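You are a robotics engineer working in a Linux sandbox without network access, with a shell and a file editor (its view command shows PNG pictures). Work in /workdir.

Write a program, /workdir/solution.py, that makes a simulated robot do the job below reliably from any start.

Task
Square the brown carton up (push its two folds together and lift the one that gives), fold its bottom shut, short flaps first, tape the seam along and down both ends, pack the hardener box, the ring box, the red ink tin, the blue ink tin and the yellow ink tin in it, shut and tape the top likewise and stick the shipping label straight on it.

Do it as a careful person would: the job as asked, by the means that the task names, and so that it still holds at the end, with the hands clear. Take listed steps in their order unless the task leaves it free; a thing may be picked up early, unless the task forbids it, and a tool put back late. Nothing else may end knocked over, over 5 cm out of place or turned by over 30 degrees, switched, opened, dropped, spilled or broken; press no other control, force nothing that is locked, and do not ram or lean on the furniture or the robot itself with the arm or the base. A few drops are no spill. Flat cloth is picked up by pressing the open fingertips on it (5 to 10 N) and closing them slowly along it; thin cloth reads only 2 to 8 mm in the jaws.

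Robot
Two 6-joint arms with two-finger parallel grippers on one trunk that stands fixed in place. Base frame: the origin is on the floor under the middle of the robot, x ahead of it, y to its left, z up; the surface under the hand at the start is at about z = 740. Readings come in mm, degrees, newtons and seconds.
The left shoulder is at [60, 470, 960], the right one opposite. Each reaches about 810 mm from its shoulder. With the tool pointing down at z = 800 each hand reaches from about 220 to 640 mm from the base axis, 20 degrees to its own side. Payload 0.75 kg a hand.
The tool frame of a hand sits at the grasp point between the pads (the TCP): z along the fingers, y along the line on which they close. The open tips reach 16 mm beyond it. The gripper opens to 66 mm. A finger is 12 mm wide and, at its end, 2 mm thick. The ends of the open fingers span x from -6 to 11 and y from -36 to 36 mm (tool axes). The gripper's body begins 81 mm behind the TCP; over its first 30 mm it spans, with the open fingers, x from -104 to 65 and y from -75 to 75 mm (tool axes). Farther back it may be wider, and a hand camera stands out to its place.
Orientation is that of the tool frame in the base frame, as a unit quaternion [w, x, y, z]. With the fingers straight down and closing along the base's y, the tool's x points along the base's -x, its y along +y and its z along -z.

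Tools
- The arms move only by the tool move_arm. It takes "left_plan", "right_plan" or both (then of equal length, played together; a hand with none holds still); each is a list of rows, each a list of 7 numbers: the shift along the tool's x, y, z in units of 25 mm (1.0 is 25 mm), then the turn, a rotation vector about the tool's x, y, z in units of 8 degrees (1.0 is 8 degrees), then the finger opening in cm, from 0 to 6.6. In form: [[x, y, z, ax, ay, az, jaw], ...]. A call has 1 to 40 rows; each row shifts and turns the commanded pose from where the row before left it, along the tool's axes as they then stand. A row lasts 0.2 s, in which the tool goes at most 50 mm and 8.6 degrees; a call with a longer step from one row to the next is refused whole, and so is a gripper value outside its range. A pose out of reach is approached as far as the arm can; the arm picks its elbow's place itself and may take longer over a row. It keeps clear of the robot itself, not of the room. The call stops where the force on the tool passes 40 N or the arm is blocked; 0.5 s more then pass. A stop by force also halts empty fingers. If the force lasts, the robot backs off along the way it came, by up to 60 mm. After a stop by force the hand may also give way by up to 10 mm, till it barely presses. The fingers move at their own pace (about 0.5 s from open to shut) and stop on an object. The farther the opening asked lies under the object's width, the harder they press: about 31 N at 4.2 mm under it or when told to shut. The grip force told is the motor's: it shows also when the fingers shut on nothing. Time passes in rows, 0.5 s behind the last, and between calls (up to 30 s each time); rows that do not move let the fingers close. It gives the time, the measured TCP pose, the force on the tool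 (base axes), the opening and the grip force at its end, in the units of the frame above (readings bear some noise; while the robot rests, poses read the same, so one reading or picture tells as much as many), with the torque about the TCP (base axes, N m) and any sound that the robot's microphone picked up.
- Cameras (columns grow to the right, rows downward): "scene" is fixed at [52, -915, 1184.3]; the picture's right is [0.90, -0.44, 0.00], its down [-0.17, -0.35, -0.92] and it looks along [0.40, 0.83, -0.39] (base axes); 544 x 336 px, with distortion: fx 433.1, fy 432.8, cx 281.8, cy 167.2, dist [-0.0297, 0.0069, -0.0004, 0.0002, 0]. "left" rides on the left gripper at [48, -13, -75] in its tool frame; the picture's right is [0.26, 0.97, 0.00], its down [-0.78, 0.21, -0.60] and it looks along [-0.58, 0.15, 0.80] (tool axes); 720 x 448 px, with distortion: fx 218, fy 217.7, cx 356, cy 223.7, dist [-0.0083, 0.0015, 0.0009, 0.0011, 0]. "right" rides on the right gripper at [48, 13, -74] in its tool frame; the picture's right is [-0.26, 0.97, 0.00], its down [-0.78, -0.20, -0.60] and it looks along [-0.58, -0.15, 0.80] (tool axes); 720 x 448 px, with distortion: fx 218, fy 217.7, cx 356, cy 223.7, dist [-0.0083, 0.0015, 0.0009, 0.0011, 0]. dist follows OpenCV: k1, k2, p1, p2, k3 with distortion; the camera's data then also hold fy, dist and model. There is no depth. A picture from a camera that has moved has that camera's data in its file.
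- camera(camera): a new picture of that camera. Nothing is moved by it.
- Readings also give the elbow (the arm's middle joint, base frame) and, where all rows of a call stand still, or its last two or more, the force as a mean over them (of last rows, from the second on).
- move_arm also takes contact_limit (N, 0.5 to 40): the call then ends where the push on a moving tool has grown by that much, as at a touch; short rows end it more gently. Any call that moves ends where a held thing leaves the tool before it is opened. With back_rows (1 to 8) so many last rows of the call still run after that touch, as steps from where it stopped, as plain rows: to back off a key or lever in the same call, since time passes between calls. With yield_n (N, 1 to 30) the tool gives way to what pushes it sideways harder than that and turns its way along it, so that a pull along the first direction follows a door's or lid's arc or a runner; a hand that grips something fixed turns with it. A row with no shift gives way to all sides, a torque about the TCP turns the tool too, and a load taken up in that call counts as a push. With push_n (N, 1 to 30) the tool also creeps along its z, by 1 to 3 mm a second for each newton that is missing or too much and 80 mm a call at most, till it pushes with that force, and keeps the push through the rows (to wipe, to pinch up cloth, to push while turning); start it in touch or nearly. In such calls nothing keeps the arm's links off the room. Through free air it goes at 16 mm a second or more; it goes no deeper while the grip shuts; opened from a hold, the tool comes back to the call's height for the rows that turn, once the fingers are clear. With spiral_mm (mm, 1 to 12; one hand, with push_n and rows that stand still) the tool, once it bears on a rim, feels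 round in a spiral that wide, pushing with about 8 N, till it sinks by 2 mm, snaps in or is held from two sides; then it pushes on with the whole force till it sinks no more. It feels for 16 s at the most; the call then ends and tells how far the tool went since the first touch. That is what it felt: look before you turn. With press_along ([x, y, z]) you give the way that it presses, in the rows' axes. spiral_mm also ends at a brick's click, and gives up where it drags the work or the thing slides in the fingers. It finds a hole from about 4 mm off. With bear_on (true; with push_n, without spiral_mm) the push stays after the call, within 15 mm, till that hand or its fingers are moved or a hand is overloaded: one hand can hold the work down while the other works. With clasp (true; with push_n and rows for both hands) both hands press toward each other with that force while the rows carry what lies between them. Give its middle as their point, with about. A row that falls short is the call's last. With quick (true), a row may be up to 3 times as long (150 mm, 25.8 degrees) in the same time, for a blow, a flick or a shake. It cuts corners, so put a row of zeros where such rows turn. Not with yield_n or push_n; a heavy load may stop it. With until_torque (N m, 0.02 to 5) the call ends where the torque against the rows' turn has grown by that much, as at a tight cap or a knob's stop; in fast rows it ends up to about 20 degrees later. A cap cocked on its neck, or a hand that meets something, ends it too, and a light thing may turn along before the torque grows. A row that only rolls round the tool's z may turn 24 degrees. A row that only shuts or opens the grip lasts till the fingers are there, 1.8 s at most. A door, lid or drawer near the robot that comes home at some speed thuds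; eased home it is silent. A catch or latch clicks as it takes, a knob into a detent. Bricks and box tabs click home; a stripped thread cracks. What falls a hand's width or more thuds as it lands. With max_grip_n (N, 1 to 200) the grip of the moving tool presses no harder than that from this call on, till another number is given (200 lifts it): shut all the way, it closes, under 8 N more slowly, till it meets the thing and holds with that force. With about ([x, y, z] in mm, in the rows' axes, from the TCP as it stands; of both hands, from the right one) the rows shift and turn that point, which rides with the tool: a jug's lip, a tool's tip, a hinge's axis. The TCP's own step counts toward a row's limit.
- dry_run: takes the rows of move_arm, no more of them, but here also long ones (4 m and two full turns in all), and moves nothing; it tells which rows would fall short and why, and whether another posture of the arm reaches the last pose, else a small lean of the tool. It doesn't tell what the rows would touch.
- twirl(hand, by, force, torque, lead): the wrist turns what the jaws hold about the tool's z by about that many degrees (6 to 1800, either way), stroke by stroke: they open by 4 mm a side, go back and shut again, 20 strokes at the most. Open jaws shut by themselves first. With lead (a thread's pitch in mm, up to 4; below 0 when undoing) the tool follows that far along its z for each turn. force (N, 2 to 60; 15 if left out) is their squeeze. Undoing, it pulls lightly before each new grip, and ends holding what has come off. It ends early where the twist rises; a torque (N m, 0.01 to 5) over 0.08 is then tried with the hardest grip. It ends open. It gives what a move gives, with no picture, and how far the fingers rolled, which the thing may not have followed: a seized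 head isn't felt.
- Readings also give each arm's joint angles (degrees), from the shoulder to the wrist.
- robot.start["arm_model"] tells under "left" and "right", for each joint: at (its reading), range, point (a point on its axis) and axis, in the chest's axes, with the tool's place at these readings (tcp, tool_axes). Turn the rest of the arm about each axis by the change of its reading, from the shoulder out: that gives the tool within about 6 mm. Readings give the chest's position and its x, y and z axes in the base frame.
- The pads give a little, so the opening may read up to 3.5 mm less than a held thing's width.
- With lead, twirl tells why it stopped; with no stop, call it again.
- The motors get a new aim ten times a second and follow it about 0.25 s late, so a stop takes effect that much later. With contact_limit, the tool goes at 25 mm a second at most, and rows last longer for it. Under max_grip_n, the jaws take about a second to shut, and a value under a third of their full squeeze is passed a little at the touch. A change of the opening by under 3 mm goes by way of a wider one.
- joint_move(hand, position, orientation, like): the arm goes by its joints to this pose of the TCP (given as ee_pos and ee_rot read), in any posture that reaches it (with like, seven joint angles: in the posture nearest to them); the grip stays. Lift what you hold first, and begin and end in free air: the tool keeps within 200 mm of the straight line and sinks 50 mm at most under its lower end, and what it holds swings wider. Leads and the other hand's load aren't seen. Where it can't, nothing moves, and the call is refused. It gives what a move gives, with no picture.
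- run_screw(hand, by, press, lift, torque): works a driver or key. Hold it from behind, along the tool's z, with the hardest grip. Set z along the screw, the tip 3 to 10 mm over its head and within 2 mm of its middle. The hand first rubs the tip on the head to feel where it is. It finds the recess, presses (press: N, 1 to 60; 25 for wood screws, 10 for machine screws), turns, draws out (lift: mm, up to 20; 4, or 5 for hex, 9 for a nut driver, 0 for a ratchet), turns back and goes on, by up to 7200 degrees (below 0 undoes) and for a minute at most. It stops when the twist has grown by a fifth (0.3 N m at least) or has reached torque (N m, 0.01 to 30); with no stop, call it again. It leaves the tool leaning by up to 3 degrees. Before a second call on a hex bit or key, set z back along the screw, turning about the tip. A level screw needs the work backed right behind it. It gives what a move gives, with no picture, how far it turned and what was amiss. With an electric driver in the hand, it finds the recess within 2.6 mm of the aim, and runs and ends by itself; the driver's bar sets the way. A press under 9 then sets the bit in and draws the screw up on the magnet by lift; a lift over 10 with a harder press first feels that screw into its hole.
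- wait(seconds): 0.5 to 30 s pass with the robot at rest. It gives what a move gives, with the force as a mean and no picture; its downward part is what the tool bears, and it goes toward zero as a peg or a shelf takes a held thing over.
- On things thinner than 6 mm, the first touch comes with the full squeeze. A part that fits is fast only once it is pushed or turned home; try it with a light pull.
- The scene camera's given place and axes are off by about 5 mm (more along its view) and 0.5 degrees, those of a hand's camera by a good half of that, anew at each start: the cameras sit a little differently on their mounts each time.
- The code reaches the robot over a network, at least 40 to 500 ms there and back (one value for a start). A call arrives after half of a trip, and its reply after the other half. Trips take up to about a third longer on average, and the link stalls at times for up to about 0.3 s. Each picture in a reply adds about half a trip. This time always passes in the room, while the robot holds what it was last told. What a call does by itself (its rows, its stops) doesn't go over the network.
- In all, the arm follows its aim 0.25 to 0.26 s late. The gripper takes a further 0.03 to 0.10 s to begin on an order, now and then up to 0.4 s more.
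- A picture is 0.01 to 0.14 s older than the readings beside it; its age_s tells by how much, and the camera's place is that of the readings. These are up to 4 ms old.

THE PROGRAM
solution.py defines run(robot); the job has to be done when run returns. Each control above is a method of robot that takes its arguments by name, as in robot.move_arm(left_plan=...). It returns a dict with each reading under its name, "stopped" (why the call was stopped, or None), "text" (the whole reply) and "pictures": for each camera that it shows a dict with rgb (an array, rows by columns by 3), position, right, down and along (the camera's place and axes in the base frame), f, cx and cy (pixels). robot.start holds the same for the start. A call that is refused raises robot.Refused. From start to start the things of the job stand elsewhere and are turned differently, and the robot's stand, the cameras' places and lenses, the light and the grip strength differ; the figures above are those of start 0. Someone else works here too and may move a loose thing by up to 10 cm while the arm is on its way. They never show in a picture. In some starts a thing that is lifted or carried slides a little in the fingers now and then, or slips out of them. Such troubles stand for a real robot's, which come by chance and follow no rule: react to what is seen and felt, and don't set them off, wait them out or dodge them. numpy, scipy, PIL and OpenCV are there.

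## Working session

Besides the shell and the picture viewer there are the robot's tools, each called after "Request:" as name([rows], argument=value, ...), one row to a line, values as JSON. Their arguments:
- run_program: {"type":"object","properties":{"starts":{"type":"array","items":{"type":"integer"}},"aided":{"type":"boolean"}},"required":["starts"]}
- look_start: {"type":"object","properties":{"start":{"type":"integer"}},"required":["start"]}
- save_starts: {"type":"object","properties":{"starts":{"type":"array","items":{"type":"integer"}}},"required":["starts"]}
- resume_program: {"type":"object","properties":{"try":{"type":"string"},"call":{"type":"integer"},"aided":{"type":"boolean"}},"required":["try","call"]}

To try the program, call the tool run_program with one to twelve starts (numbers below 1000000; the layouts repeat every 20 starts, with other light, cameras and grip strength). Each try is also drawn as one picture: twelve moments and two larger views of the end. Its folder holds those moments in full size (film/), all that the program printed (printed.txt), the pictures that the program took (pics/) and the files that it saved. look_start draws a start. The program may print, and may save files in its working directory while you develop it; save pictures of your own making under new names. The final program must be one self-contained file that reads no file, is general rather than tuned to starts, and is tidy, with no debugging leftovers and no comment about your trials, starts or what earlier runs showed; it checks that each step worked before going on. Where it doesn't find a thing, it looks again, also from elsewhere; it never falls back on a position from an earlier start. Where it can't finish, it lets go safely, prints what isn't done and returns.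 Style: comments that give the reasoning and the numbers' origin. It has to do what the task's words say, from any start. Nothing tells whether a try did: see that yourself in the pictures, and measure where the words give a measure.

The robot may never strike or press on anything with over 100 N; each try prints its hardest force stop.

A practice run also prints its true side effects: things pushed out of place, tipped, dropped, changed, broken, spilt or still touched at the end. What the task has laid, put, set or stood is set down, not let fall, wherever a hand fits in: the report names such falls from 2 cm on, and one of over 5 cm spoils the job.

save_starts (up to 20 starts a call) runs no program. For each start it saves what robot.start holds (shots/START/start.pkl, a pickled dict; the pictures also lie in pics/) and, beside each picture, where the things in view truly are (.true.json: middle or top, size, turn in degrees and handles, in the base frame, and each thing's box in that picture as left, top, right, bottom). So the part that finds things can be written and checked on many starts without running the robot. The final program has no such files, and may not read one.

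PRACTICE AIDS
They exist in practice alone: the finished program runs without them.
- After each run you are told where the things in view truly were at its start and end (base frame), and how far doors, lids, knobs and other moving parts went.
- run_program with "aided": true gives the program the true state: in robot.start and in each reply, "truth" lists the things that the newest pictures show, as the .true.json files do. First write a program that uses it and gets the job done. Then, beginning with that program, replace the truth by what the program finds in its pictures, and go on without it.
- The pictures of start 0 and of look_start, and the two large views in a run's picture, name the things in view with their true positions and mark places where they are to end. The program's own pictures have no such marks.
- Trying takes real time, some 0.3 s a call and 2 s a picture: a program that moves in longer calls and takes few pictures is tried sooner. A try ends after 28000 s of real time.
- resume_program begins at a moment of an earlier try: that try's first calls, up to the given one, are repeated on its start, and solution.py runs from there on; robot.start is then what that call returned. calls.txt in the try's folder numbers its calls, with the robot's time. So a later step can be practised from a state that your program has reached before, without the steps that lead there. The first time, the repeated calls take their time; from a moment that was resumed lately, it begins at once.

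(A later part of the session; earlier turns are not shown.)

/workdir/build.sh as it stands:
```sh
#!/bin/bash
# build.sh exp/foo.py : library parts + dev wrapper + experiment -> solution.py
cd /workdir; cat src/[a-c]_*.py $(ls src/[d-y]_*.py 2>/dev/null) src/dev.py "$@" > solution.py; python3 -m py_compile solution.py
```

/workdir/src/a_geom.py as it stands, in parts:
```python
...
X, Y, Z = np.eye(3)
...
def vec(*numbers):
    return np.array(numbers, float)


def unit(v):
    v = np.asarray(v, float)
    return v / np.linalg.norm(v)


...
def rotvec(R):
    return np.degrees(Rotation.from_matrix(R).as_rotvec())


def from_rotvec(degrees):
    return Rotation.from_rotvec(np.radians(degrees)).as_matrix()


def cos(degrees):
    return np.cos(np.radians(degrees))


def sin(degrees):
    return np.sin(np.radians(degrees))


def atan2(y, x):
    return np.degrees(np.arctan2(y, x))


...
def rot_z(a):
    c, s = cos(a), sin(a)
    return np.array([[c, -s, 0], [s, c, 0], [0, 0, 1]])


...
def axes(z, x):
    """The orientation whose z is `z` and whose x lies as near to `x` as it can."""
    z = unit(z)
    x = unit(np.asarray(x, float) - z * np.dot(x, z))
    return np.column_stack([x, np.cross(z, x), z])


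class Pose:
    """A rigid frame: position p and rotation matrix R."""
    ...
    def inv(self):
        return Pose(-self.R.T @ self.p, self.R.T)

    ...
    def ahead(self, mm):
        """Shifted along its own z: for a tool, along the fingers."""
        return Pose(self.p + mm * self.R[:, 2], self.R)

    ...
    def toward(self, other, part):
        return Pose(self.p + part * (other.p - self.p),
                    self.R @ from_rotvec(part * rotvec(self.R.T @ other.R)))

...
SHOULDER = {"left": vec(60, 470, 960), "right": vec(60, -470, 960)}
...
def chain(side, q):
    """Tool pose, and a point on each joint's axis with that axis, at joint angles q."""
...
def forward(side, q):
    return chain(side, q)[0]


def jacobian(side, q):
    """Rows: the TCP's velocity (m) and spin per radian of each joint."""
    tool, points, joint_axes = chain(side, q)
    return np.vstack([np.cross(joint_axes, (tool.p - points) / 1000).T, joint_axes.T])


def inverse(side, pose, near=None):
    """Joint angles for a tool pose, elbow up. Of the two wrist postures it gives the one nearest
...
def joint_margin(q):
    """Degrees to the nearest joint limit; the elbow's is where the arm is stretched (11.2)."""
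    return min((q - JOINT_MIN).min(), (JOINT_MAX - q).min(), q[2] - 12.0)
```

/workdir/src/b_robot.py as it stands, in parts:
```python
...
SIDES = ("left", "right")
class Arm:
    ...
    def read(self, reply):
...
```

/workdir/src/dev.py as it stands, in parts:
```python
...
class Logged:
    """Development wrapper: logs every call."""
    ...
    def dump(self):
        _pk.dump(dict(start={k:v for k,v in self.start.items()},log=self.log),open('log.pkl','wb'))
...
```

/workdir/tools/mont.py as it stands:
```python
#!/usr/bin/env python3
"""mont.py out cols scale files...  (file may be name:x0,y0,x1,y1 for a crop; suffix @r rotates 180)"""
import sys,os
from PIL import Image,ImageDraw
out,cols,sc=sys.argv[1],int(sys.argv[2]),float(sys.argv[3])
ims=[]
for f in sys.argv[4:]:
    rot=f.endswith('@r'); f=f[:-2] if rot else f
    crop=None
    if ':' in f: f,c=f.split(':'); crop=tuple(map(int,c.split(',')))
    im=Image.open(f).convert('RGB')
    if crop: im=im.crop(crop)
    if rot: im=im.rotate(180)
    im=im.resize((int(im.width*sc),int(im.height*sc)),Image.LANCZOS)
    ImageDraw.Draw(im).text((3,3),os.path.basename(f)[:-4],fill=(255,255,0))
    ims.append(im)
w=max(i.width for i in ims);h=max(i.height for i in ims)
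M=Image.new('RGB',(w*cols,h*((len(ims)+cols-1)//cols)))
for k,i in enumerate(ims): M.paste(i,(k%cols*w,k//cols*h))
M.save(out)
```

```bash
cd /workdir; cat > tmp/k2.py <<'E'
import pickle,sys
exec(open('src/a_geom.py').read())
np.set_printoptions(precision=2,suppress=True,linewidth=200)
L=pickle.load(open(sys.argv[1]+'/log.pkl','rb'))['log']
prev=None
print(L[-1]['wall'])
for e in L:
    if 'aim' not in e or 'right_plan' not in e['kw']: continue
    r=e['reply'];q=np.delete(r['right_joint angles'],2)
    A=Pose(*e['aim']['right'])
    qa=inverse('right',A,q)
    if prev is not None: print(e['n'],len(e['kw']['right_plan']),np.round(qa-prev,0),np.round(qa-q,1),np.round(r['right_ee_pos']-A.p,1),r['right_wrist_force'])
    prev=qa
E
python3 tmp/k2.py runs/005_start0
```

```text
83.68694734573364
4 5 [0. 0. 0. 0. 0. 0.] [ 0.1 -0.6  0.3 -0.  -0.   0.1] [ 1.3  0.1 -2.3] [3.9, 1.4, -0.1]
5 6 [ 13. -19.  23. -12. -21.  14.] [ 0.3 -0.4  0.3 -0.1  0.1  0.4] [ 3.  -0.  -0.1] [4.3, 1.7, 0.3]
7 4 [ 21.  18. -28. -19.  30.  27.] [ 0.2  1.1 -1.6  0.1  0.9  0.2] [-2.2 -4.7 -0.4] [-2.4, -3.5, -0.5]
9 7 [-15.   7. -21.  13.  17.   6.] [-0.4  0.4 -0.7  0.3  0.1  0.4] [-2.6 -0.5  0.1] [-4.1, -3.0, -1.5]
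11 6 [-33.  -4.  11.  23.  -2.   0.] [ 0.1 -0.5  0.3  0.1 -0.   0.4] [ 1.9 -1.7 -2. ] [6.6, 0.3, 1.3]
13 7 [ 24.  20. -21. -16.   8.  10.] [ 0.2  0.5 -0.4 -0.3  0.3  0.2] [-0.4 -0.5  1.3] [-7.1, -3.5, 0.1]
15 5 [0. 0. 0. 0. 0. 0.] [ 0.2  0.4 -0.3 -0.2  0.2  0.2] [-0.2 -0.4  1.4] [-6.2, -2.9, -0.9]
16 4 [ -1. -28.  38.   2. -29.  21.] [-0.2 -0.9  0.5  0.2  0.3  0.4] [ 2.9  1.8 -3.5] [4.6, 1.7, -0.3]
18 8 [-12.  39. -40.  12.  30.   0.] [-0.3  0.4 -0.5  0.1  0.2  0.3] [-1.6  2.3  1. ] [-6.6, -0.9, -0.6]
20 3 [-10. -12.  14.   7.  -6.   2.] [-0.1 -1.4  1.  -0.  -0.5  0.5] [ 2.1  0.8 -5.8] [6.2, 0.8, -0.2]
22 6 [  3. -16.   3.  -4.   1.  18.] [ 0.3 -1.2  0.9 -0.3 -0.1  0.5] [ 4.9 -1.3 -4. ] [6.0, 0.6, 0.1]
24 10 [ 47.  -2.  22. -41. -26.   2.] [ 0.1 -0.7  0.6  0.1 -0.3  0. ] [ 1.7  0.6 -1.5] [4.0, 4.2, 0.0]
26 5 [0. 0. 0. 0. 0. 0.] [ 0.1 -0.6  0.5  0.4 -0.1  0. ] [ 2.4  0.3 -1.4] [3.5, 3.6, -0.9]
27 13 [-39.  30. -51.  38.  41.   0.] [-0.1  0.   0.1  0.  -0.2  0.2] [-0.3  1.4  1.1] [-8.7, -1.3, -0.7]
29 3 [ 13.  -1.   6. -11.  -6.   4.] [-0.1 -1.   1.  -0.1 -0.2  0.4] [ 1.7  2.3 -3.8] [5.5, 2.9, -0.7]
31 16 [-49. -64.  82.  38. -38.   8.] [-0.  -0.6  0.3 -0.4 -0.3  1. ] [1.7 0.5 0.5] [2.9, -0.7, 0.2]
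33 9 [ 42.  56. -90. -30.  46.  23.] [ 0.   0.5 -1.1 -0.2  0.9  0.6] [-1.2  0.3 -1. ] [-7.7, -2.1, -2.2]
35 8 [ 27. -11.  25. -23. -18.   3.] [ 0.2 -1.   0.5  0.1 -0.1  0.1] [ 2.6  0.5 -4.5] [5.1, 5.0, 0.6]
37 5 [0. 0. 0. 0. 0. 0.] [ 0.1 -0.9  0.4  0.2  0.   0.1] [ 2.6  0.7 -4.6] [4.5, 3.6, 1.2]
38 14 [-43. -46.  72.  52. -56.   2.] [ 0.1 -0.2  0.2 -0.4 -0.1  1.2] [1.2 0.4 0.9] [4.3, -0.2, -0.1]
40 14 [ 38.   5. -32. -47.  30.   2.] [-0.1  0.8 -1.1  0.4  0.4 -0.3] [-2.7 -3.4 -1.6] [-2.1, -2.8, -2.3]
42 8 [-35.  14.   5.  31.  -8.   2.] [-0.1 -0.1  0.6 -0.2  0.5  0.8] [4.5 1.5 2.3] [-0.3, -0.5, 2.6]
44 10 [ 43.   6. -19. -38.  10.  81.] [ 0.1  0.4 -0.6  0.3  0.2 -0. ] [-0.6 -2.4 -0.6] [-1.4, -3.3, -0.9]
46 14 [ -22.    4.    1.   10.   -5. -128.] [-0.2  0.4  0.4  0.3 -0.1 -0.5] [1.1 1.  4.6] [-1.2, -0.6, 0.6]
47 2 [ 0. -0. -1. -0.  1.  0.] [-0.2  0.1 -0.4  0.2  0.1 -0.1] [-1.5  0.  -1.5] [-1.8, 0.1, -2.0]
48 2 [ 0. -0. -1. -0.  1.  0.] [-0.1 -0.3 -0.6  0.2  0.2 -0.1] [-2.4 -0.5 -4.7] [-0.9, -0.1, -2.9]
49 2 [ 0. -0. -1. -0.  1.  0.] [-0.1 -0.6 -0.4  0.2  0.2 -0.1] [-1.2  0.  -5.9] [0.2, 0.2, -2.0]
50 2 [ 0. -0. -1. -0.  1.  0.] [-0.1 -0.8 -0.7  0.2  0.3 -0.1] [-2.3 -0.6 -8.4] [0.7, 0.2, -2.9]
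51 2 [ 0.  0.  1.  0. -1.  0.] [-0.1 -0.4  0.1  0.2 -0.2 -0.1] [ 0.2  0.6 -1.9] [1.2, 1.6, -0.6]
52 2 [ 0.  0.  1.  0. -1.  0.] [-0.1 -0.1  0.3  0.1 -0.  -0.1] [1.3 1.2 0.8] [2.8, 1.3, 0.7]
53 2 [ 0.  0.  1.  0. -1.  0.] [-0.1  0.3  0.2  0.1 -0.  -0.1] [1.  1.2 3. ] [0.9, 1.0, 1.0]
54 2 [ 0.  0.  1.  0. -1.  0.] [-0.1  0.5  0.4  0.1 -0.1 -0.1] [1.1 1.2 5.1] [0.0, -0.1, 2.0]
55 2 [-0.  1. -1. -0.  0. -0.] [-0.3  0.7 -0.7  0.1  0.1 -0.2] [-3.8 -0.2  0.8] [-5.0, -1.4, -0.7]
56 2 [-0.  1. -1. -0.  0. -0.] [-0.2  0.4 -0.4  0.1 -0.  -0.2] [-2.4  0.   1. ] [-3.3, -2.0, -1.2]
57 2 [-0.  1. -1. -0.  0. -0.] [-0.2  0.5 -0.7  0.1  0.2 -0.2] [-2.8 -0.2 -0.1] [-5.0, -1.6, -1.4]
58 2 [-0.  1. -1. -0.  0. -0.] [-0.2  0.3 -0.3  0.1  0.  -0.2] [-1.5  0.4  0.3] [-4.6, -0.8, -1.1]
59 2 [ 0. -1.  1.  0. -0.  0.] [ 0.2 -0.7  0.4  0.1 -0.   0.2] [ 2.2 -0.6 -2.9] [5.0, 2.5, 1.0]
60 2 [ 0. -1.  1.  0. -0.  0.] [ 0.5 -0.8  0.4  0.1 -0.   0.6] [ 2.9 -2.5 -3.3] [4.5, 2.9, -0.2]
61 2 [ 0. -1.  1.  0. -0.  0.] [ 0.5 -0.8  0.6  0.1 -0.2  0.6] [ 3.4 -2.  -2.6] [5.9, 2.2, 0.3]
62 2 [ 0. -1.  1.  0. -0.  0.] [ 0.4 -0.9  0.6  0.1 -0.1  0.5] [ 3.4 -1.5 -3. ] [5.6, 3.0, 1.2]
63 2 [ 1.  0. -1.  0.  0.  1.] [ 0.3 -0.3 -0.2  0.1  0.1  0.4] [ 0.4 -2.  -3. ] [0.3, 0.5, -0.2]
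64 2 [ 1.  0. -1.  0.  0.  1.] [ 0.2  0.2 -0.8  0.1  0.2  0.3] [-2.2 -2.8 -2.8] [-2.7, -1.7, -0.8]
65 2 [ 1.  1. -1.  0.  0.  1.] [ 0.4  0.5 -0.7  0.1  0.2  0.4] [-1.  -4.3 -0.6] [-4.5, -1.7, -1.3]
66 2 [ 1.  1. -1.  0.  0.  1.] [ 0.3  0.4 -0.7  0.1  0.2  0.4] [-1.2 -3.5 -0.4] [-4.5, -2.0, -1.0]
67 2 [-1. -1.  1. -0. -0. -1.] [-0.4 -0.1  0.1  0.1  0.  -0.3] [-0.7  2.  -0.1] [-0.8, -0.1, 0.3]
68 2 [-1. -1.  1. -0. -0. -1.] [-0.2 -0.6  0.5  0.1 -0.1 -0.2] [ 1.2  2.  -1.8] [3.6, 2.3, 0.3]
69 2 [-1. -0.  1. -0. -0. -1.] [-0.1 -0.8  0.3  0.1  0.1 -0.1] [ 0.9  1.7 -3.6] [4.8, 2.8, 0.0]
70 2 [-1. -0.  1. -0. -0. -1.] [-0.2 -0.8  0.3  0.1  0.2 -0.2] [ 1.1  1.8 -4.1] [4.1, 2.2, 0.0]
71 6 [-40.  -8.   0.  -0.   8. -40.] [ 0.2 -0.5 -0.5 -0.6  0.4  0.1] [-0.8  1.4 -5.7] [2.3, -1.2, 0.0]
```

```bash
cd /workdir; P=runs/005_start4; tools/mont.py tmp/m.png 3 0.7 $P/c003_right.png $P/c010_right.png $P/c019_right.png $P/c030_right.png $P/c041_right.png $(ls $P/c*left.png | head -1)
```

```text
(no output)
```

View /workdir/tmp/m.png

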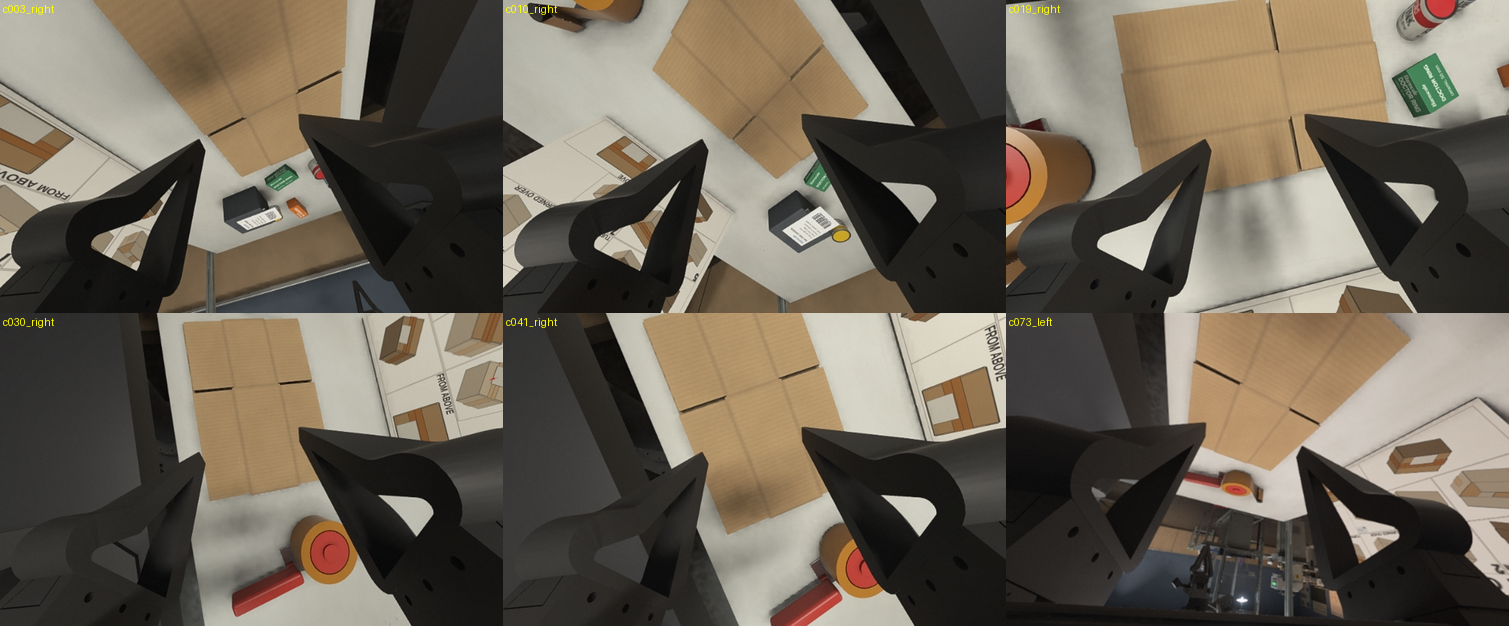

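```bash
cd /workdir; cat > src/c_view.py <<'E'


# ----------------------------------------------------------------------------------------------
# Pictures
# ----------------------------------------------------------------------------------------------

class View:
    """One picture with its lens and the pose of its camera (x right, y down, z along)."""

    def __init__(self, picture):
        self.rgb = np.ascontiguousarray(picture["rgb"])
        self.height, self.width = self.rgb.shape[:2]
        self.focal = vec(picture["f"], picture.get("fy", picture["f"]))
        self.centre = vec(picture["cx"], picture["cy"])
        self.dist = np.array(picture.get("dist", np.zeros(5)), float)
        self.pose = Pose(picture["position"], axes(picture["along"], picture["right"]))

    def project(self, points, pose=None):
        """Pixels of base-frame points. Points behind the camera land far outside the picture."""
        c = (pose or self.pose).inv() @ np.asarray(points, float)
        xy = np.clip(c[..., :2] / np.maximum(c[..., 2:], 1e-3), -20, 20)
        x, y = xy[..., 0], xy[..., 1]
        k1, k2, p1, p2, k3 = self.dist
        r2 = np.minimum(x * x + y * y, 5.0)
        gain = 1 + r2 * (k1 + r2 * (k2 + r2 * k3))
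        bent = np.stack([x * gain + 2 * p1 * x * y + p2 * (r2 + 2 * x * x),
                         y * gain + p1 * (r2 + 2 * y * y) + 2 * p2 * x * y], -1)
        return np.where(c[..., 2:] > 1, bent * self.focal + self.centre, -1e4)

    def rays(self, pixels, pose=None):
        K = np.array([[self.focal[0], 0, self.centre[0]], [0, self.focal[1], self.centre[1]], [0, 0, 1]])
        xy = cv2.undistortPoints(np.asarray(pixels, float).reshape(-1, 1, 2), K, self.dist)[:, 0]
        return np.column_stack([xy, np.ones(len(xy))]) @ (pose or self.pose).R.T

    def on_plane(self, pixels, point, normal=Z, pose=None):
        """Where the rays through pixels meet a plane."""
        rays, eye = self.rays(pixels, pose), (pose or self.pose).p
        return eye + rays * ((point - eye) @ normal / (rays @ normal))[:, None]

    def at_height(self, pixels, z, pose=None):
        return self.on_plane(pixels, z * Z, Z, pose)

    def inside(self, pixels, margin=2):
        return ((pixels[..., 0] >= margin) & (pixels[..., 0] < self.width - 1 - margin)
                & (pixels[..., 1] >= margin) & (pixels[..., 1] < self.height - 1 - margin))


def sample(image, pixels):
    """The image's values at pixels (any shape x 2), interpolated."""
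    flat = np.asarray(pixels, np.float32).reshape(-1, 2)
    parts = [cv2.remap(image, flat[i:i + 30000, None], None, cv2.INTER_LINEAR,
                       borderMode=cv2.BORDER_REPLICATE) for i in range(0, len(flat), 30000)]
    return np.concatenate(parts).reshape(pixels.shape[:-1] + image.shape[2:])
E
cat > tools/lib.py <<'E'
import pickle,sys,glob,json,os
for _f in sorted(glob.glob('/workdir/src/[a-y]_*.py')): exec(compile(open(_f).read(),_f,'exec'))
np.set_printoptions(precision=1,suppress=True,linewidth=200)
def load(run):
    d=pickle.load(open(run+'/log.pkl','rb'))
    return d['start'],d['log']
def pic(run,e):
    (c,p),=e['reply']['pictures'].items()
    return c,dict(p,rgb=cv2.imread(run+'/'+p['file'])[:,:,::-1])
E
cat > tmp/pnp.py <<'E'
exec(open('tools/lib.py').read())
def fit(v,C):
    # carton frame: x along the walls from left fold (-110) to right fold (270); y toward top flaps
    segs=[((54,130.5,12.3),(267,130.5,12.3),(0,1,0)),((54,-130.5,12.3),(267,-130.5,12.3),(0,-1,0)),
          ((270,-50,12.3),(270,50,12.3),(1,0,0)),((268,-128,12.3),(268,-54,12.3),(1,0,0)),((268,54,12.3),(268,128,12.3),(1,0,0)),
          ((-110,-48,5),(-110,48,5),(-1,0,0)),((-108,-128,3),(-108,-54,3),(-1,0,0)),((-108,54,3),(-108,128,3),(-1,0,0)),
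          ((-106,130.5,3),(20,130.5,3),(0,1,0)),((-106,-130.5,3),(20,-130.5,3),(0,-1,0))]
    P=[];N=[];T=[]
    for a,b,n in segs:
        a,b=vec(*a),vec(*b)
        for t in np.linspace(0.03,0.97,int(np.linalg.norm(b-a)/5)): P.append(C@(a+t*(b-a)));N.append(C.R@vec(*n));T.append(C.R@unit(b-a))
    P=np.array(P);N=np.array(N);T=np.array(T)
    f=cv2.GaussianBlur(v.rgb.astype(np.float32),(0,0),0.8)
    sat=(f[...,0]-f[...,2])/(f[...,0]+10); br=f.max(2)
    pose=v.pose
    for w in (40,30,20,10,6,4,4):
        u=v.project(P,pose); t=v.project(P+T,pose)-u; n=np.c_[t[:,1],-t[:,0]]; n/=np.linalg.norm(n,axis=1)[:,None]+1e-9
        n*=np.sign(((v.project(P+N,pose)-u)*n).sum(1))[:,None]
        s=np.arange(-w-3,w+3.1,0.5); px=u[:,None]+s[None,:,None]*n[:,None]
        S=sample(sat,px);B=sample(br,px);ins=v.inside(px)
        g=S[:,4:-8]-S[:,8:-4]; ok=(S[:,:-12]>0.25)&(S[:,12:]<0.2)&(B[:,12:]>70)&(B[:,:-12]>70)&ins[:,:-12]&ins[:,12:]
        g=np.where(ok,g,0); k=g.argmax(1); good=g.max(1)>0.08
        m=u+s[6:-6][k][:,None]*n
        def res(x): 
            q=Pose(pose.p+x[:3],pose.R@from_rotvec(x[3:]))
            return np.r_[((v.project(P[good],q)-m[good])*n[good]).sum(1),(q.p-v.pose.p)*0.002*w]
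        r=least_squares(res,np.zeros(6),loss='cauchy',f_scale=max(w/6,0.7)); x=r.x
        pose=Pose(pose.p+x[:3],pose.R@from_rotvec(x[3:]))
    sd=np.sqrt(np.diag(np.linalg.inv(r.jac.T@r.jac+1e-9*np.eye(6))))
    return pose,good.sum(),np.median(np.abs(r.fun)),sd
out=[]
for run in sys.argv[1:]:
    st,L=load(run); t=[t for t in st['truth'] if t['name']=='brown carton'][0]
    b=[t for t in st['truth'] if t['name']=='brown carton back wall'][0]
    yaw=atan2(b['pivot'][1]-t['centre'][1],b['pivot'][0]-t['centre'][0])
    C=Pose([*t['centre'][:2],740],rot_z(yaw)); print(run,yaw)
    for e in L:
        if e['call']=='move_arm': last=e['reply']
        if e['call']!='camera': continue
        side,p=pic(run,e); v=View(p); q=np.delete(last[side+'_joint angles'],2); T=forward(side,q)
        mount=T.inv()@v.pose
        pose,n,med,sd=fit(v,C); true=pose@mount.inv()
        if sd[:3].max()<2.5:
            print(e['n'],side[0],np.round(q,0),'dp',true.p-T.p,'dR(tool)',rotvec(T.R.T@true.R),n,round(med,2),round(sd[:3].max(),1))
            out.append((run,side,q,true.p,true.R,last[side+'_wrist_force']))
pickle.dump(out,open('tmp/pnp.pkl','wb'))
E
python3 tmp/pnp.py runs/005_start0 runs/005_start4
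```

```text
runs/005_start0 -81.06043499684847
17 r [ 25.   6. 103.   6.  76.   7.] dp [ 2.3 -1.5 -1.5] dR(tool) [1.3 1.3 1.4] 117 0.03 2.0
23 r [  5.  18.  81.  21. 101.  27.] dp [ 2.  -2.1 -2.3] dR(tool) [1.7 0.7 2.1] 137 0.01 2.3
32 r [-23. -20. 141.  45.  73.  41.] dp [ 2.9  2.  -1.9] dR(tool) [2.2 0.1 1.5] 146 0.44 1.8
78 l [67. 30. 79. 12. 31. 62.] dp [ -3.5   1.2 -16.2] dR(tool) [-1.6 -1.2  4.7] 152 0.03 1.6
80 l [69. 47. 45.  1. 53. 95.] dp [ -3.5   3.1 -13.7] dR(tool) [-0.3 -3.4  3.7] 134 0.07 1.7
runs/005_start4 -90.0
14 r [ 32.  47.  40.   7. 117.  -6.] dp [-6.2  2.8 -5.5] dR(tool) [ 2.  -2.6 -0.3] 154 0.09 1.8
19 r [ 20.  53.  46.  24. 112.  18.] dp [-5.   1.1 -8.3] dR(tool) [ 0.9 -2.3 -0.8] 136 0.45 1.3
21 r [ 10.  39.  69.  30. 101.  18.] dp [-3.1  1.2 -9. ] dR(tool) [ 0.8 -2.2 -0.8] 165 0.07 1.2
23 r [ 25.  -8. 109.  15.  73.  26.] dp [ 1.7  2.  -2.3] dR(tool) [ 0.2 -2.2 -1.5] 174 0.05 2.2
25 r [ 57.  26.  84. -18.  84.  30.] dp [-4.2 10.1 -4.7] dR(tool) [ 0.9 -2.6 -0.9] 139 0.05 1.5
28 r [ 15.  24.  73.  24. 101.  36.] dp [-2.1 -1.  -6.9] dR(tool) [-0.4 -2.5 -1. ] 187 0.06 1.9
30 r [ -2. -20. 141.  50.  59.  55.] dp [-0.8 -3.1 -5.3] dR(tool) [-0.8 -1.9 -1.7] 197 0.41 1.4
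32 r [ 50.  40.  48.  -6. 112.  70.] dp [-2.4  6.9 -5.3] dR(tool) [-1.3 -2.2 -0.6] 169 0.26 2.4
41 r [ 23. -15. 142.  43.  33.  86.] dp [ 3.   2.5 -0. ] dR(tool) [-1.3 -1.2 -2.2] 136 0.06 1.6
43 r [ 28.  -6. 133.  31.  35. 108.] dp [ 3.1  3.5 -0.7] dR(tool) [-1.5 -0.4 -2.1] 129 0.01 1.6
73 l [ 61.  49.  35.   6.  78. -21.] dp [-84.7   6.6 -94.3] dR(tool) [-24.3  -7.6   6.8] 112 0.44 2.2
76 l [44. 48. 53. 47. 66. 41.] dp [7.2 8.1 7.4] dR(tool) [ 2.9 -0.  -3.3] 196 0.45 1.8
78 l [63. 49. 45.  9. 57. 76.] dp [1.6 6.5 4.9] dR(tool) [ 1.7  1.3 -3.6] 146 0.41 1.6
80 l [50. 24. 96. 64. 28. 83.] dp [ 8.2 10.   3. ] dR(tool) [ 1.4  1.  -4.5] 180 0.08 1.9
82 l [52. 32. 81. 44. 34. 93.] dp [6.3 7.8 6. ] dR(tool) [ 1.3  1.3 -4.4] 195 0.49 1.6
84 l [52. 30. 97. 81. 21. 93.] dp [ 8.3 10.6  3.6] dR(tool) [ 1.4  0.8 -4.5] 200 0.1 1.3
87 l [ 49.  43.  68.  48.  44. 101.] dp [6.  8.8 5.5] dR(tool) [ 1.2  2.2 -4.2] 161 0.41 1.8
```

```bash
cd /workdir
sed -i 's/return pose,good.sum(),np.median(np.abs(r.fun)),sd/return pose,good.sum(),np.median(np.abs(r.fun)),sd,(P[good],m[good],n[good])/; s/pose,n,med,sd=fit(v,C)/pose,n,med,sd,obs=fit(v,C)/; s/if sd\[:3\].max()<2.5:/if np.linalg.norm(true.p-T.p)<30:/; s/^            print(e.*$//; s/out.append((run,side,q,true.p,true.R,last\[side+._wrist_force.\]))/out.append((run,side,q,{k:x for k,x in p.items() if k!="rgb"},obs,last[side+"_wrist_force"]))/' tmp/pnp.py; python3 tmp/pnp.py runs/005_start0 runs/005_start4
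cat > tmp/cal.py <<'E'
exec(open('tools/lib.py').read())
np.set_printoptions(precision=2)
D=pickle.load(open('tmp/pnp.pkl','rb'))
def grav(side,q):
    T,pts,ax=chain(side,q); el,wr=pts[2],pts[3]
    ms=[(0.79,SHOULDER[side]+0.72*(el-SHOULDER[side]),1),(0.74,el+0.62*(wr-el),2),(0.85,wr+0.5*(T.p-wr)+T.R[:,0]*0,5)]
    return np.array([sum(np.cross(c-pts[j],-Z*m*9.81)@ax[j] for m,c,k in ms if k>=j)/1000 for j in range(6)])
for key in sorted({d[:2] for d in D}):
    E=[d for d in D if d[:2]==key]; side=key[1]
    V=[View(dict(d[3],rgb=np.zeros((448,720,3),np.uint8))) for d in E]
    G=[grav(side,d[2]) for d in E]
    for mode in (0,1,2):
        def res(x,per=False):
            r=[]
            for d,v,g in zip(E,V,G):
                q=d[2]; mount=forward(side,q).inv()@v.pose
                dq=x[:6].copy()
                if mode>0: dq+=x[12:18]*g
                if mode>1: dq+=x[18:24]*np.tanh(g/0.05)
                pose=forward(side,q+dq)@mount@Pose(x[6:9],from_rotvec(x[9:12]))
                P,m,n=d[4]; r.append(((v.project(P,pose)-m)*n).sum(1))
            if per: return np.array([np.median(np.abs(a)) for a in r])
            return np.r_[np.concatenate(r)*0.3,x[:6]/2,x[6:9]/2,x[9:12]/.25,x[12:18]/2,x[18:]/2]
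        s=least_squares(res,np.zeros(24),loss='soft_l1'); x=s.x
        print(key,mode,len(E),round(s.cost,1),x[:6],x[6:9],x[9:12],x[13:17],x[19:23],'med',res(x,True).mean().round(2),res(x,True).max().round(2))
E
python3 tmp/cal.py
```

```text
runs/005_start0 -81.06043499684847
runs/005_start4 -90.0
('runs/005_start0', 'left') 0 9 35.2 [ 1.2   0.73 -0.14 -4.58  0.24  0.2 ] [ 3.45 -0.26  3.51] [-0.1   0.19  0.09] [0. 0. 0. 0.] [0. 0. 0. 0.] med 0.54 0.88
('runs/005_start0', 'left') 1 9 31.4 [ 1.2   0.8   0.76 -4.39  0.26  0.18] [ 4.35 -0.62  5.33] [-0.08  0.02 -0.02] [-0.03 -0.21  1.17  0.5 ] [0. 0. 0. 0.] med 0.45 0.7
('runs/005_start0', 'left') 2 9 31.1 [ 1.19  0.38  0.55 -4.41  0.14  0.16] [ 4.44 -0.6   5.25] [-0.09  0.02 -0.02] [-0.02 -0.3   1.34  0.51] [ 0.38  0.55 -0.09  0.14] med 0.44 0.7
('runs/005_start0', 'right') 0 20 67.7 [-0.01  0.35 -0.47 -1.04  1.29  1.8 ] [ 3.27 -0.04  1.76] [-0.18 -0.19 -0.15] [0. 0. 0. 0.] [0. 0. 0. 0.] med 0.48 0.91
('runs/005_start0', 'right') 1 20 48.6 [-0.03  1.06 -0.38 -1.06  1.65  1.77] [ 2.17 -1.29  1.66] [-0.31 -0.06 -0.06] [-0.06 -0.16 -0.02  0.39] [0. 0. 0. 0.] med 0.37 0.79
('runs/005_start0', 'right') 2 20 46.9 [-0.02  0.5  -0.2  -1.07  1.64  1.78] [ 2.18 -1.55  1.78] [-0.35 -0.05 -0.05] [-0.06 -0.15 -0.25  0.5 ] [ 0.5  -0.2   0.07 -0.04] med 0.37 0.7
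('runs/005_start4', 'left') 0 11 34.7 [-0.9  -0.28  0.62  2.62 -1.18  1.41] [ 1.64  4.58 -4.08] [-0.02  0.19  0.07] [0. 0. 0. 0.] [0. 0. 0. 0.] med 0.42 0.52
('runs/005_start4', 'left') 1 11 33.4 [-1.   -0.84  1.86  2.85 -1.09  1.3 ] [ 1.6   3.06 -2.2 ] [-0.05  0.15  0.06] [ 0.02 -0.21  0.6   0.02] [0. 0. 0. 0.] med 0.42 0.55
('runs/005_start4', 'left') 2 11 33.0 [-1.   -0.39  0.91  2.86 -1.07  1.31] [ 1.6   3.2  -2.28] [-0.06  0.15  0.06] [ 0.02 -0.22  0.61 -0.06] [-0.39  0.91 -0.    0.03] med 0.42 0.56
('runs/005_start4', 'right') 0 20 157.9 [ 0.95  1.32 -0.62 -1.31 -1.73 -0.16] [-2.06 -4.   -5.65] [-0.74  0.26  0.24] [0. 0. 0. 0.] [0. 0. 0. 0.] med 0.75 1.26
('runs/005_start4', 'right') 1 20 74.0 [ 0.92 -0.8   0.72 -1.19 -2.05 -0.19] [-1.39 -3.04 -0.14] [-0.22  0.16  0.14] [ 0.11 -0.08  1.05  0.15] [0. 0. 0. 0.] med 0.44 0.92
('runs/005_start4', 'right') 2 20 72.1 [ 0.93 -0.44  0.36 -1.21 -2.06 -0.18] [-1.33 -2.96  0.05] [-0.21  0.16  0.14] [ 0.11 -0.07  0.87 -0.07] [-0.44  0.36  0.05  0.05] med 0.43 1.0
```

```bash
cd /workdir; cat > tmp/k3.py <<'E'
exec(open('tools/lib.py').read())
np.set_printoptions(precision=2)
for side in SIDES:
  for run in sys.argv[1:]:
    st,L=load(run); A=[];B=[];S=[];prev=None;Fs=[];Js=[];Ts=[]
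    for e in L:
        if 'aim' not in e or side+'_plan' not in e['kw']: continue
        r=e['reply'];q=np.delete(r[side+'_joint angles'],2)
        qa=inverse(side,Pose(*e['aim'][side]),q)
        J=jacobian(side,q)
        A.append(qa-q);B.append(J[:3].T@r[side+'_wrist_force']);Fs.append(r[side+'_wrist_force']);Js.append(J);Ts.append(J[3:].T@r[side+'_torque'])
    A=np.array(A);B=np.array(B);Ts=np.array(Ts)
    print(side,run,[(np.polyfit(B[:,j],A[:,j],1),round(float(np.corrcoef(A[:,j],B[:,j])[0,1]),2)) for j in range(3)],[round(float(np.corrcoef(A[:,j],Ts[:,j])[0,1]),2) for j in range(3,6)],A.mean(0),A.std(0))
    def res(x): return np.concatenate([np.linalg.pinv(J[:3].T)@(x[:6]*a+x[6:])-F for a,F,J in zip(A,Fs,Js)])
    s=least_squares(res,np.zeros(12)); print('   ',s.x,s.fun.std())
E
python3 tmp/k3.py runs/005_start0 runs/005_start4
```

```text
left runs/005_start0 [(array([-0.04, -0.02]), -0.08), (array([-0.06, -0.92]), -0.05), (array([-0.08,  0.46]), -0.19)] [-0.45, 0.16, -0.13] [-0.02 -0.95  0.46  0.34 -0.41  0.11] [0.23 0.74 0.67 0.54 0.42 0.41]
    [  1.05  -1.46  -2.97  -0.38  -5.46 -23.91   0.57  -0.3   -0.58  -2.04  -0.34   0.  ] 1.6917787269904798
left runs/005_start4 [(array([-0.03, -0.07]), -0.12), (array([ 0.16, -0.73]), 0.15), (array([-0.22,  0.3 ]), -0.65)] [-0.53, -0.18, -0.17] [-0.07 -0.63  0.28  0.02 -0.29  0.14] [0.18 0.67 0.57 0.38 0.36 0.29]
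    [-0.23 -0.59 -3.77  4.92 -2.73  8.92 -1.39  1.05  0.12  4.79  1.56  0.  ] 1.805495717153959
right runs/005_start0 [(array([-0.18,  0.01]), -0.22), (array([ 0.43, -0.25]), 0.31), (array([-0.35, -0.07]), -0.83)] [0.06, -0.44, -0.78] [ 0.   -0.2  -0.02  0.05  0.07  0.15] [0.22 0.6  0.59 0.2  0.25 0.35]
    [-0.38 -0.85 -3.16 -0.2  -1.17 -5.03  1.07  0.86 -1.31 -2.15  1.59 -0.  ] 1.5914264915272116
right runs/005_start4 [(array([-0.44, -0.01]), -0.43), (array([-0.12, -0.14]), -0.09), (array([-0.25, -0.15]), -0.71)] [-0.16, -0.31, -0.62] [ 0.01 -0.16 -0.13 -0.56 -0.    0.16] [0.31 0.57 0.46 0.22 0.2  0.34]
    [-0.37 -1.17 -2.99  1.46 -2.58 -7.83 -1.47  1.78 -2.65  3.52  3.38  0.  ] 1.7079122304273546
```

```bash
cd /workdir
cat > src/b_robot.py <<'E'


# ----------------------------------------------------------------------------------------------
# The arms
# ----------------------------------------------------------------------------------------------

SIDES = ("left", "right")
OPEN = 66.0
TIP = 16.0                      # the fingertips lie this far beyond the TCP
DOWN = axes(-Z, -X)

# A joint stops short of its command by its friction (degrees, from command minus reading in slow
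# free moves); the two lifting joints also hang a little below it.
FRICTION = vec(0.22, 0.6, 0.52, 0.15, 0.12, 0.35)
DROOP = vec(0, -0.2, -0.1, 0, 0, 0)


class Trouble(Exception):
    """A step could not be done."""


def gravity_torques(side, q):
    """N m about each joint from the weight of three links of about 0.8 kg."""
    tool, points, joint_axes = chain(side, q)
    shoulder, elbow, wrist = points[1:4]
    middles = [(1, shoulder + 0.72 * (elbow - shoulder)), (2, elbow + 0.62 * (wrist - elbow)),
               (5, wrist + 0.5 * (tool.p - wrist))]
    torques = np.zeros(6)
    for last, middle in middles:
        about = (np.cross((middle - points) / 1000, -8.0 * Z) * joint_axes).sum(1)
        torques[:last + 1] += about[:last + 1]
    return torques


class Arm:
    """One arm. `pose` and `goal` are where the tool truly is and is meant to be; `aim` is the
    pose that the robot has been commanded, which leads the goal by the friction and by `bias`."""

    def __init__(self, side, reply):
        self.side = side
        self.offsets = np.zeros(6)          # true joint angle minus reading
        self.sag = np.zeros(6)              # the same, per N m of the arm's weight
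        self.mount = Pose()                 # the camera's true pose in its told one
        self.bias = np.zeros(6)
        self.lead = np.zeros(6)
        self.jaw = OPEN
        self.read(reply)
        self.restart()
        self.aim_known = True

    def read(self, reply):
        s = self.side
        self.q = np.delete(np.array(reply[s + "_joint angles"], float), 2)
        self.force = np.array(reply.get(s + "_mean force", reply[s + "_wrist_force"]), float)
        self.width = reply[s + "_width"]

    def restart(self):
        """After a stop the command is not told; it lies near the reading."""
        self.goal_q = self.q.copy()
        self.aim = forward(self.side, self.q + self.lead + self.bias)
        self.aim_known = False

    def error(self, q):
        return self.offsets + self.sag * gravity_torques(self.side, q)

    @property
    def pose(self):
        return forward(self.side, self.q + self.error(self.q))

    @property
    def goal(self):
        return forward(self.side, self.goal_q + self.error(self.goal_q))

    def joints_for(self, pose, near=None):
        q = inverse(self.side, pose, near)
        return q - self.error(q)

    def row_to(self, q):
        """The row that takes the command on to joint angles q."""
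        change = q - self.goal_q
        self.lead = np.clip(self.lead + 4 * change, -FRICTION, FRICTION)
        self.goal_q = q
        before, self.aim = self.aim, forward(self.side, q + self.lead + DROOP + self.bias)
        step = before.inv() @ self.aim
        return [*map(float, step.p / 25), *map(float, rotvec(step.R) / 8), self.jaw / 10]


class Swing:
    """A goal that is reached by turning the joints evenly, not along a straight line."""

    def __init__(self, pose, near=None):
        self.pose, self.near = pose, near


class Rig:
    def __init__(self, robot):
        self.robot = robot
        self.arms = {side: Arm(side, robot.start) for side in SIDES}
        self.left, self.right = self.arms["left"], self.arms["right"]

    def leg(self, arm, q, goal, count):
        """Joint angles of `count` rows from q to a goal."""
        parts = np.arange(1, count + 1) / count
        if isinstance(goal, Swing):
            end = arm.joints_for(goal.pose, goal.near)
            return [q + part * (end - q) for part in parts]
        start, track = forward(arm.side, q + arm.error(q)), []
        for part in parts:
            q = arm.joints_for(start.toward(goal, part), q)
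            track.append(q)
        return track

    def move(self, left=None, right=None, step=36.0, turn=6.5, **options):
        """Take one or both hands through their goals together, by at most `step` mm and `turn`
        degrees a row (the rest up to the robot's 50 mm and 8.6 degrees is for the friction lead).
        Gives the reason if the robot stopped on the way."""
        ways = {self.arms[s]: w if isinstance(w, list) else [w]
                for s, w in zip(SIDES, (left, right)) if w is not None}
        tracks = {arm: [arm.goal_q] for arm in ways}
        for k in range(max(map(len, ways.values()))):
            count = 1
            while True:
                legs = {arm: self.leg(arm, tracks[arm][-1], way[min(k, len(way) - 1)], count)
                        for arm, way in ways.items()}
                excess = 0.0
                for arm, leg in legs.items():
                    poses = [forward(arm.side, q) for q in [tracks[arm][-1]] + leg]
                    for a, b in zip(poses, poses[1:]):
                        excess = max(excess, np.linalg.norm(b.p - a.p) / step,
                                     np.linalg.norm(rotvec(a.R.T @ b.R)) / turn)
                if excess <= 1.02:
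                    break
                count = max(count + 1, int(count * excess))
            for arm, leg in legs.items():
                tracks[arm] += leg
        for arm, track in tracks.items():
            worst = min(track[1:], key=joint_margin)
            if joint_margin(worst) < 0.5:
                raise Trouble(f"the {arm.side} arm does not reach {forward(arm.side, worst).p.round()} ({worst.round()})")
        for first in range(1, len(next(iter(tracks.values()))), 40):
            stopped = self.send({arm: track[first:first + 40] for arm, track in tracks.items()}, options)
            if stopped:
                return stopped
        return None

    def send(self, tracks, options):
        plans = {arm.side + "_plan": [arm.row_to(q) for q in track] for arm, track in tracks.items()}
        reply = self.robot.move_arm(**plans, **options)
        for arm in self.arms.values():
            arm.read(reply)
        stopped = reply["stopped"] or ("out of reach" if "out of reach" in reply["text"] else None)
        if stopped:
            for arm in tracks:
                arm.restart()
        return stopped

    def go(self, arm, way, **options):
        return self.move(**{arm.side: way}, **options)

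    def settle(self, *arms, within=2.0, tries=2):
        """In free air: make up for what the joints still lack of their goal."""
        for _ in range(tries):
            off = [arm for arm in arms if np.linalg.norm(arm.pose.p - arm.goal.p) > within
                   or np.abs(arm.q - arm.goal_q).max() > 0.4 * within]
            if not off:
                return
            tracks = {}
            for arm in off:
                goal = arm.goal_q
                if arm.aim_known:
                    arm.bias += np.clip(goal - arm.q, -3, 3)
                else:
                    arm.aim = forward(arm.side, arm.q + arm.lead + DROOP + arm.bias)
                    arm.aim_known = True
                arm.goal_q = arm.q
                tracks[arm] = [(arm.q + goal) / 2, goal]
            self.send(tracks, {})

    def grip(self, arm, opening, **options):
        arm.jaw = opening
        self.send({arm: [arm.goal_q]}, options)
        return arm.width

    def look(self, camera):
        view = View(self.robot.camera(camera=camera)["pictures"][camera])
        if camera in self.arms:
            arm = self.arms[camera]
            view.arm, view.q, view.opening = arm, arm.q, arm.width
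            view.on_tool = forward(camera, arm.q).inv() @ view.pose
            view.pose = arm.pose @ view.on_tool @ arm.mount
        return view
E
cat >> src/dev.py <<'E'

CAL4={'left':([-1.0,-0.84,1.86,2.85,-1.09,1.3],[0,0.02,-0.21,0.6,0.02,0],[1.6,3.06,-2.2],[-0.05,0.15,0.06]),
      'right':([0.92,-0.8,0.72,-1.19,-2.05,-0.19],[0,0.11,-0.08,1.05,0.15,0],[-1.39,-3.04,-0.14],[-0.22,0.16,0.14])}
def set_cal(rig,cal):
    for s,(o,g,p,r) in cal.items():
        a=rig.arms[s]; a.offsets=vec(*o); a.sag=vec(*g); a.mount=Pose(p,from_rotvec(r))
def checkpoint(rig,name,extra=None):
    r=rig.robot
    if r.log and r.log[-1]['call']!='move_arm': rig.send({rig.left:[rig.left.goal_q]},{})
    def enc(o):
        if isinstance(o,Rig): return ('RIG',)
        if isinstance(o,Arm): return ('ARM',o.side)
        if isinstance(o,View): return None
        if isinstance(o,dict): return {k:enc(v) for k,v in o.items()}
        if isinstance(o,list): return [enc(v) for v in o]
        if type(o).__name__ in globals() and hasattr(o,'__dict__'): return ('OBJ',type(o).__name__,enc(o.__dict__))
        return o
    _pk.dump(dict(n=r.n,arms={s:enc(a.__dict__) for s,a in rig.arms.items()},truth=r.truth,extra=enc(extra)),open(f'ck_{name}.pkl','wb'))
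    print(f'CHECKPOINT {name} call {r.n} t={r.last.get("time")}')
def restore(robot,path):
    d=_pk.load(open('/workdir/runs/'+path,'rb'))
    robot=Logged(robot,d['n']); robot.truth={**d['truth'],**robot.truth}; rig=Rig(robot)
    def dec(o):
        if isinstance(o,tuple) and len(o) and isinstance(o[0],str):
            if o[0]=='RIG': return rig
            if o[0]=='ARM': return rig.arms[o[1]]
            if o[0]=='OBJ':
                x=object.__new__(globals()[o[1]]); x.__dict__.update(dec(o[2])); return x
        if isinstance(o,dict): return {k:dec(v) for k,v in o.items()}
        if isinstance(o,list): return [dec(v) for v in o]
        return o
    for s,a in rig.arms.items(): a.__dict__.update(dec(d['arms'][s]))
    return rig,dec(d['extra'])
def tell(rig,tag='',cam=None):
    r=rig.robot
    if cam:
        for c in cam.split(): rig.look(c)
    T=r.truth; fresh={t['name'] for t in r.fresh}
    s=f'[{r.n}] {tag}:'
    for a in rig.arms.values(): s+=f' {a.side[0].upper()} err{a.pose.p-a.goal.p} F{a.force.round()} w{a.width:.0f}'
    def now(n):
        n='brown carton '+n
        return ('%.0f'%T[n]['now']+('' if n in fresh else '?')) if n in T else '-'
    if 'brown carton' in T:
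        c=T['brown carton']; s+=f" | C{[int(v) for v in c['centre']]}{'' if 'brown carton' in fresh else '?'} y{c['yaw']:.0f} t{c['tilt']}"
        s+=' W '+now('left wall')+'/'+now('right wall')+' B '+' '.join(now(k+' bottom flap') for k in ('left','right','front','back'))+' T '+' '.join(now(k+' top flap') for k in ('left','right','front','back'))
    print(s)
def run(robot):
    if RESUME: rig,st=restore(robot,RESUME)
    else: rig,st=Rig(Logged(robot)),{}
    try: main(rig,st)
    except Exception:
        import traceback; print(traceback.format_exc()[-900:])
    finally: rig.robot.dump()
RESUME=None
E
cat > exp/e3.py <<'E'

def tip(p,R): return Pose(p,R).ahead(-TIP)
def main(rig,st):
    set_cal(rig,CAL4); L,R=rig.left,rig.right
    # gripper shape
    rig.move(left=Swing(Pose([400,130,880],DOWN)),right=Swing(Pose([380,-130,1000],axes([0,1,-0.45],-Z))))
    rig.look('right')
    rig.move(left=Swing(Pose([400,130,880],rot_z(-90)@DOWN))); rig.look('right')
    rig.grip(L,0); rig.look('right'); rig.look('left'); rig.grip(L,66)
    t=rig.robot.truth['brown carton']; C=Pose([*t['centre'][:2],740],rot_z(t['yaw'])); u=C.R[:,0]
    RL=axes(-Z*cos(25)+u*sin(25),-u); RR=axes(-Z*cos(18)-u*sin(18),u)
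    pl=C@vec(-122,0,0); pr=C@vec(288,0,0)
    rig.move(left=Swing(tip(pl+Z*70,RL)),right=Swing(tip(pr+Z*70,RR)))
    rig.move(left=tip(pl+Z*25,RL),right=tip(pr+Z*25,RR),step=15); tell(rig,'hover'); rig.settle(L,R); tell(rig,'settled','left right')
    rig.move(left=tip(pl-Z*0,RL),right=tip(pr+Z*2,RR),step=6); tell(rig,'down','left right scene')
    checkpoint(rig,'down')
    rig.move(right=tip(C@vec(262,0,3),RR),step=4); tell(rig,'push','left right')
    for a,r in ((6,150),(15,146),(30,142),(50,140),(70,140),(88,140),(100,140)):
        rig.move(right=tip(C@vec(110+r*cos(a),0,r*sin(a)),RR),step=8); tell(rig,f'a{a}','scene')
    checkpoint(rig,'up')
    rig.move(right=tip(C@vec(180,0,130),RR),step=8); tell(rig,'back','scene right')
E
./build.sh exp/e3.py
```

```text
(no output)
```

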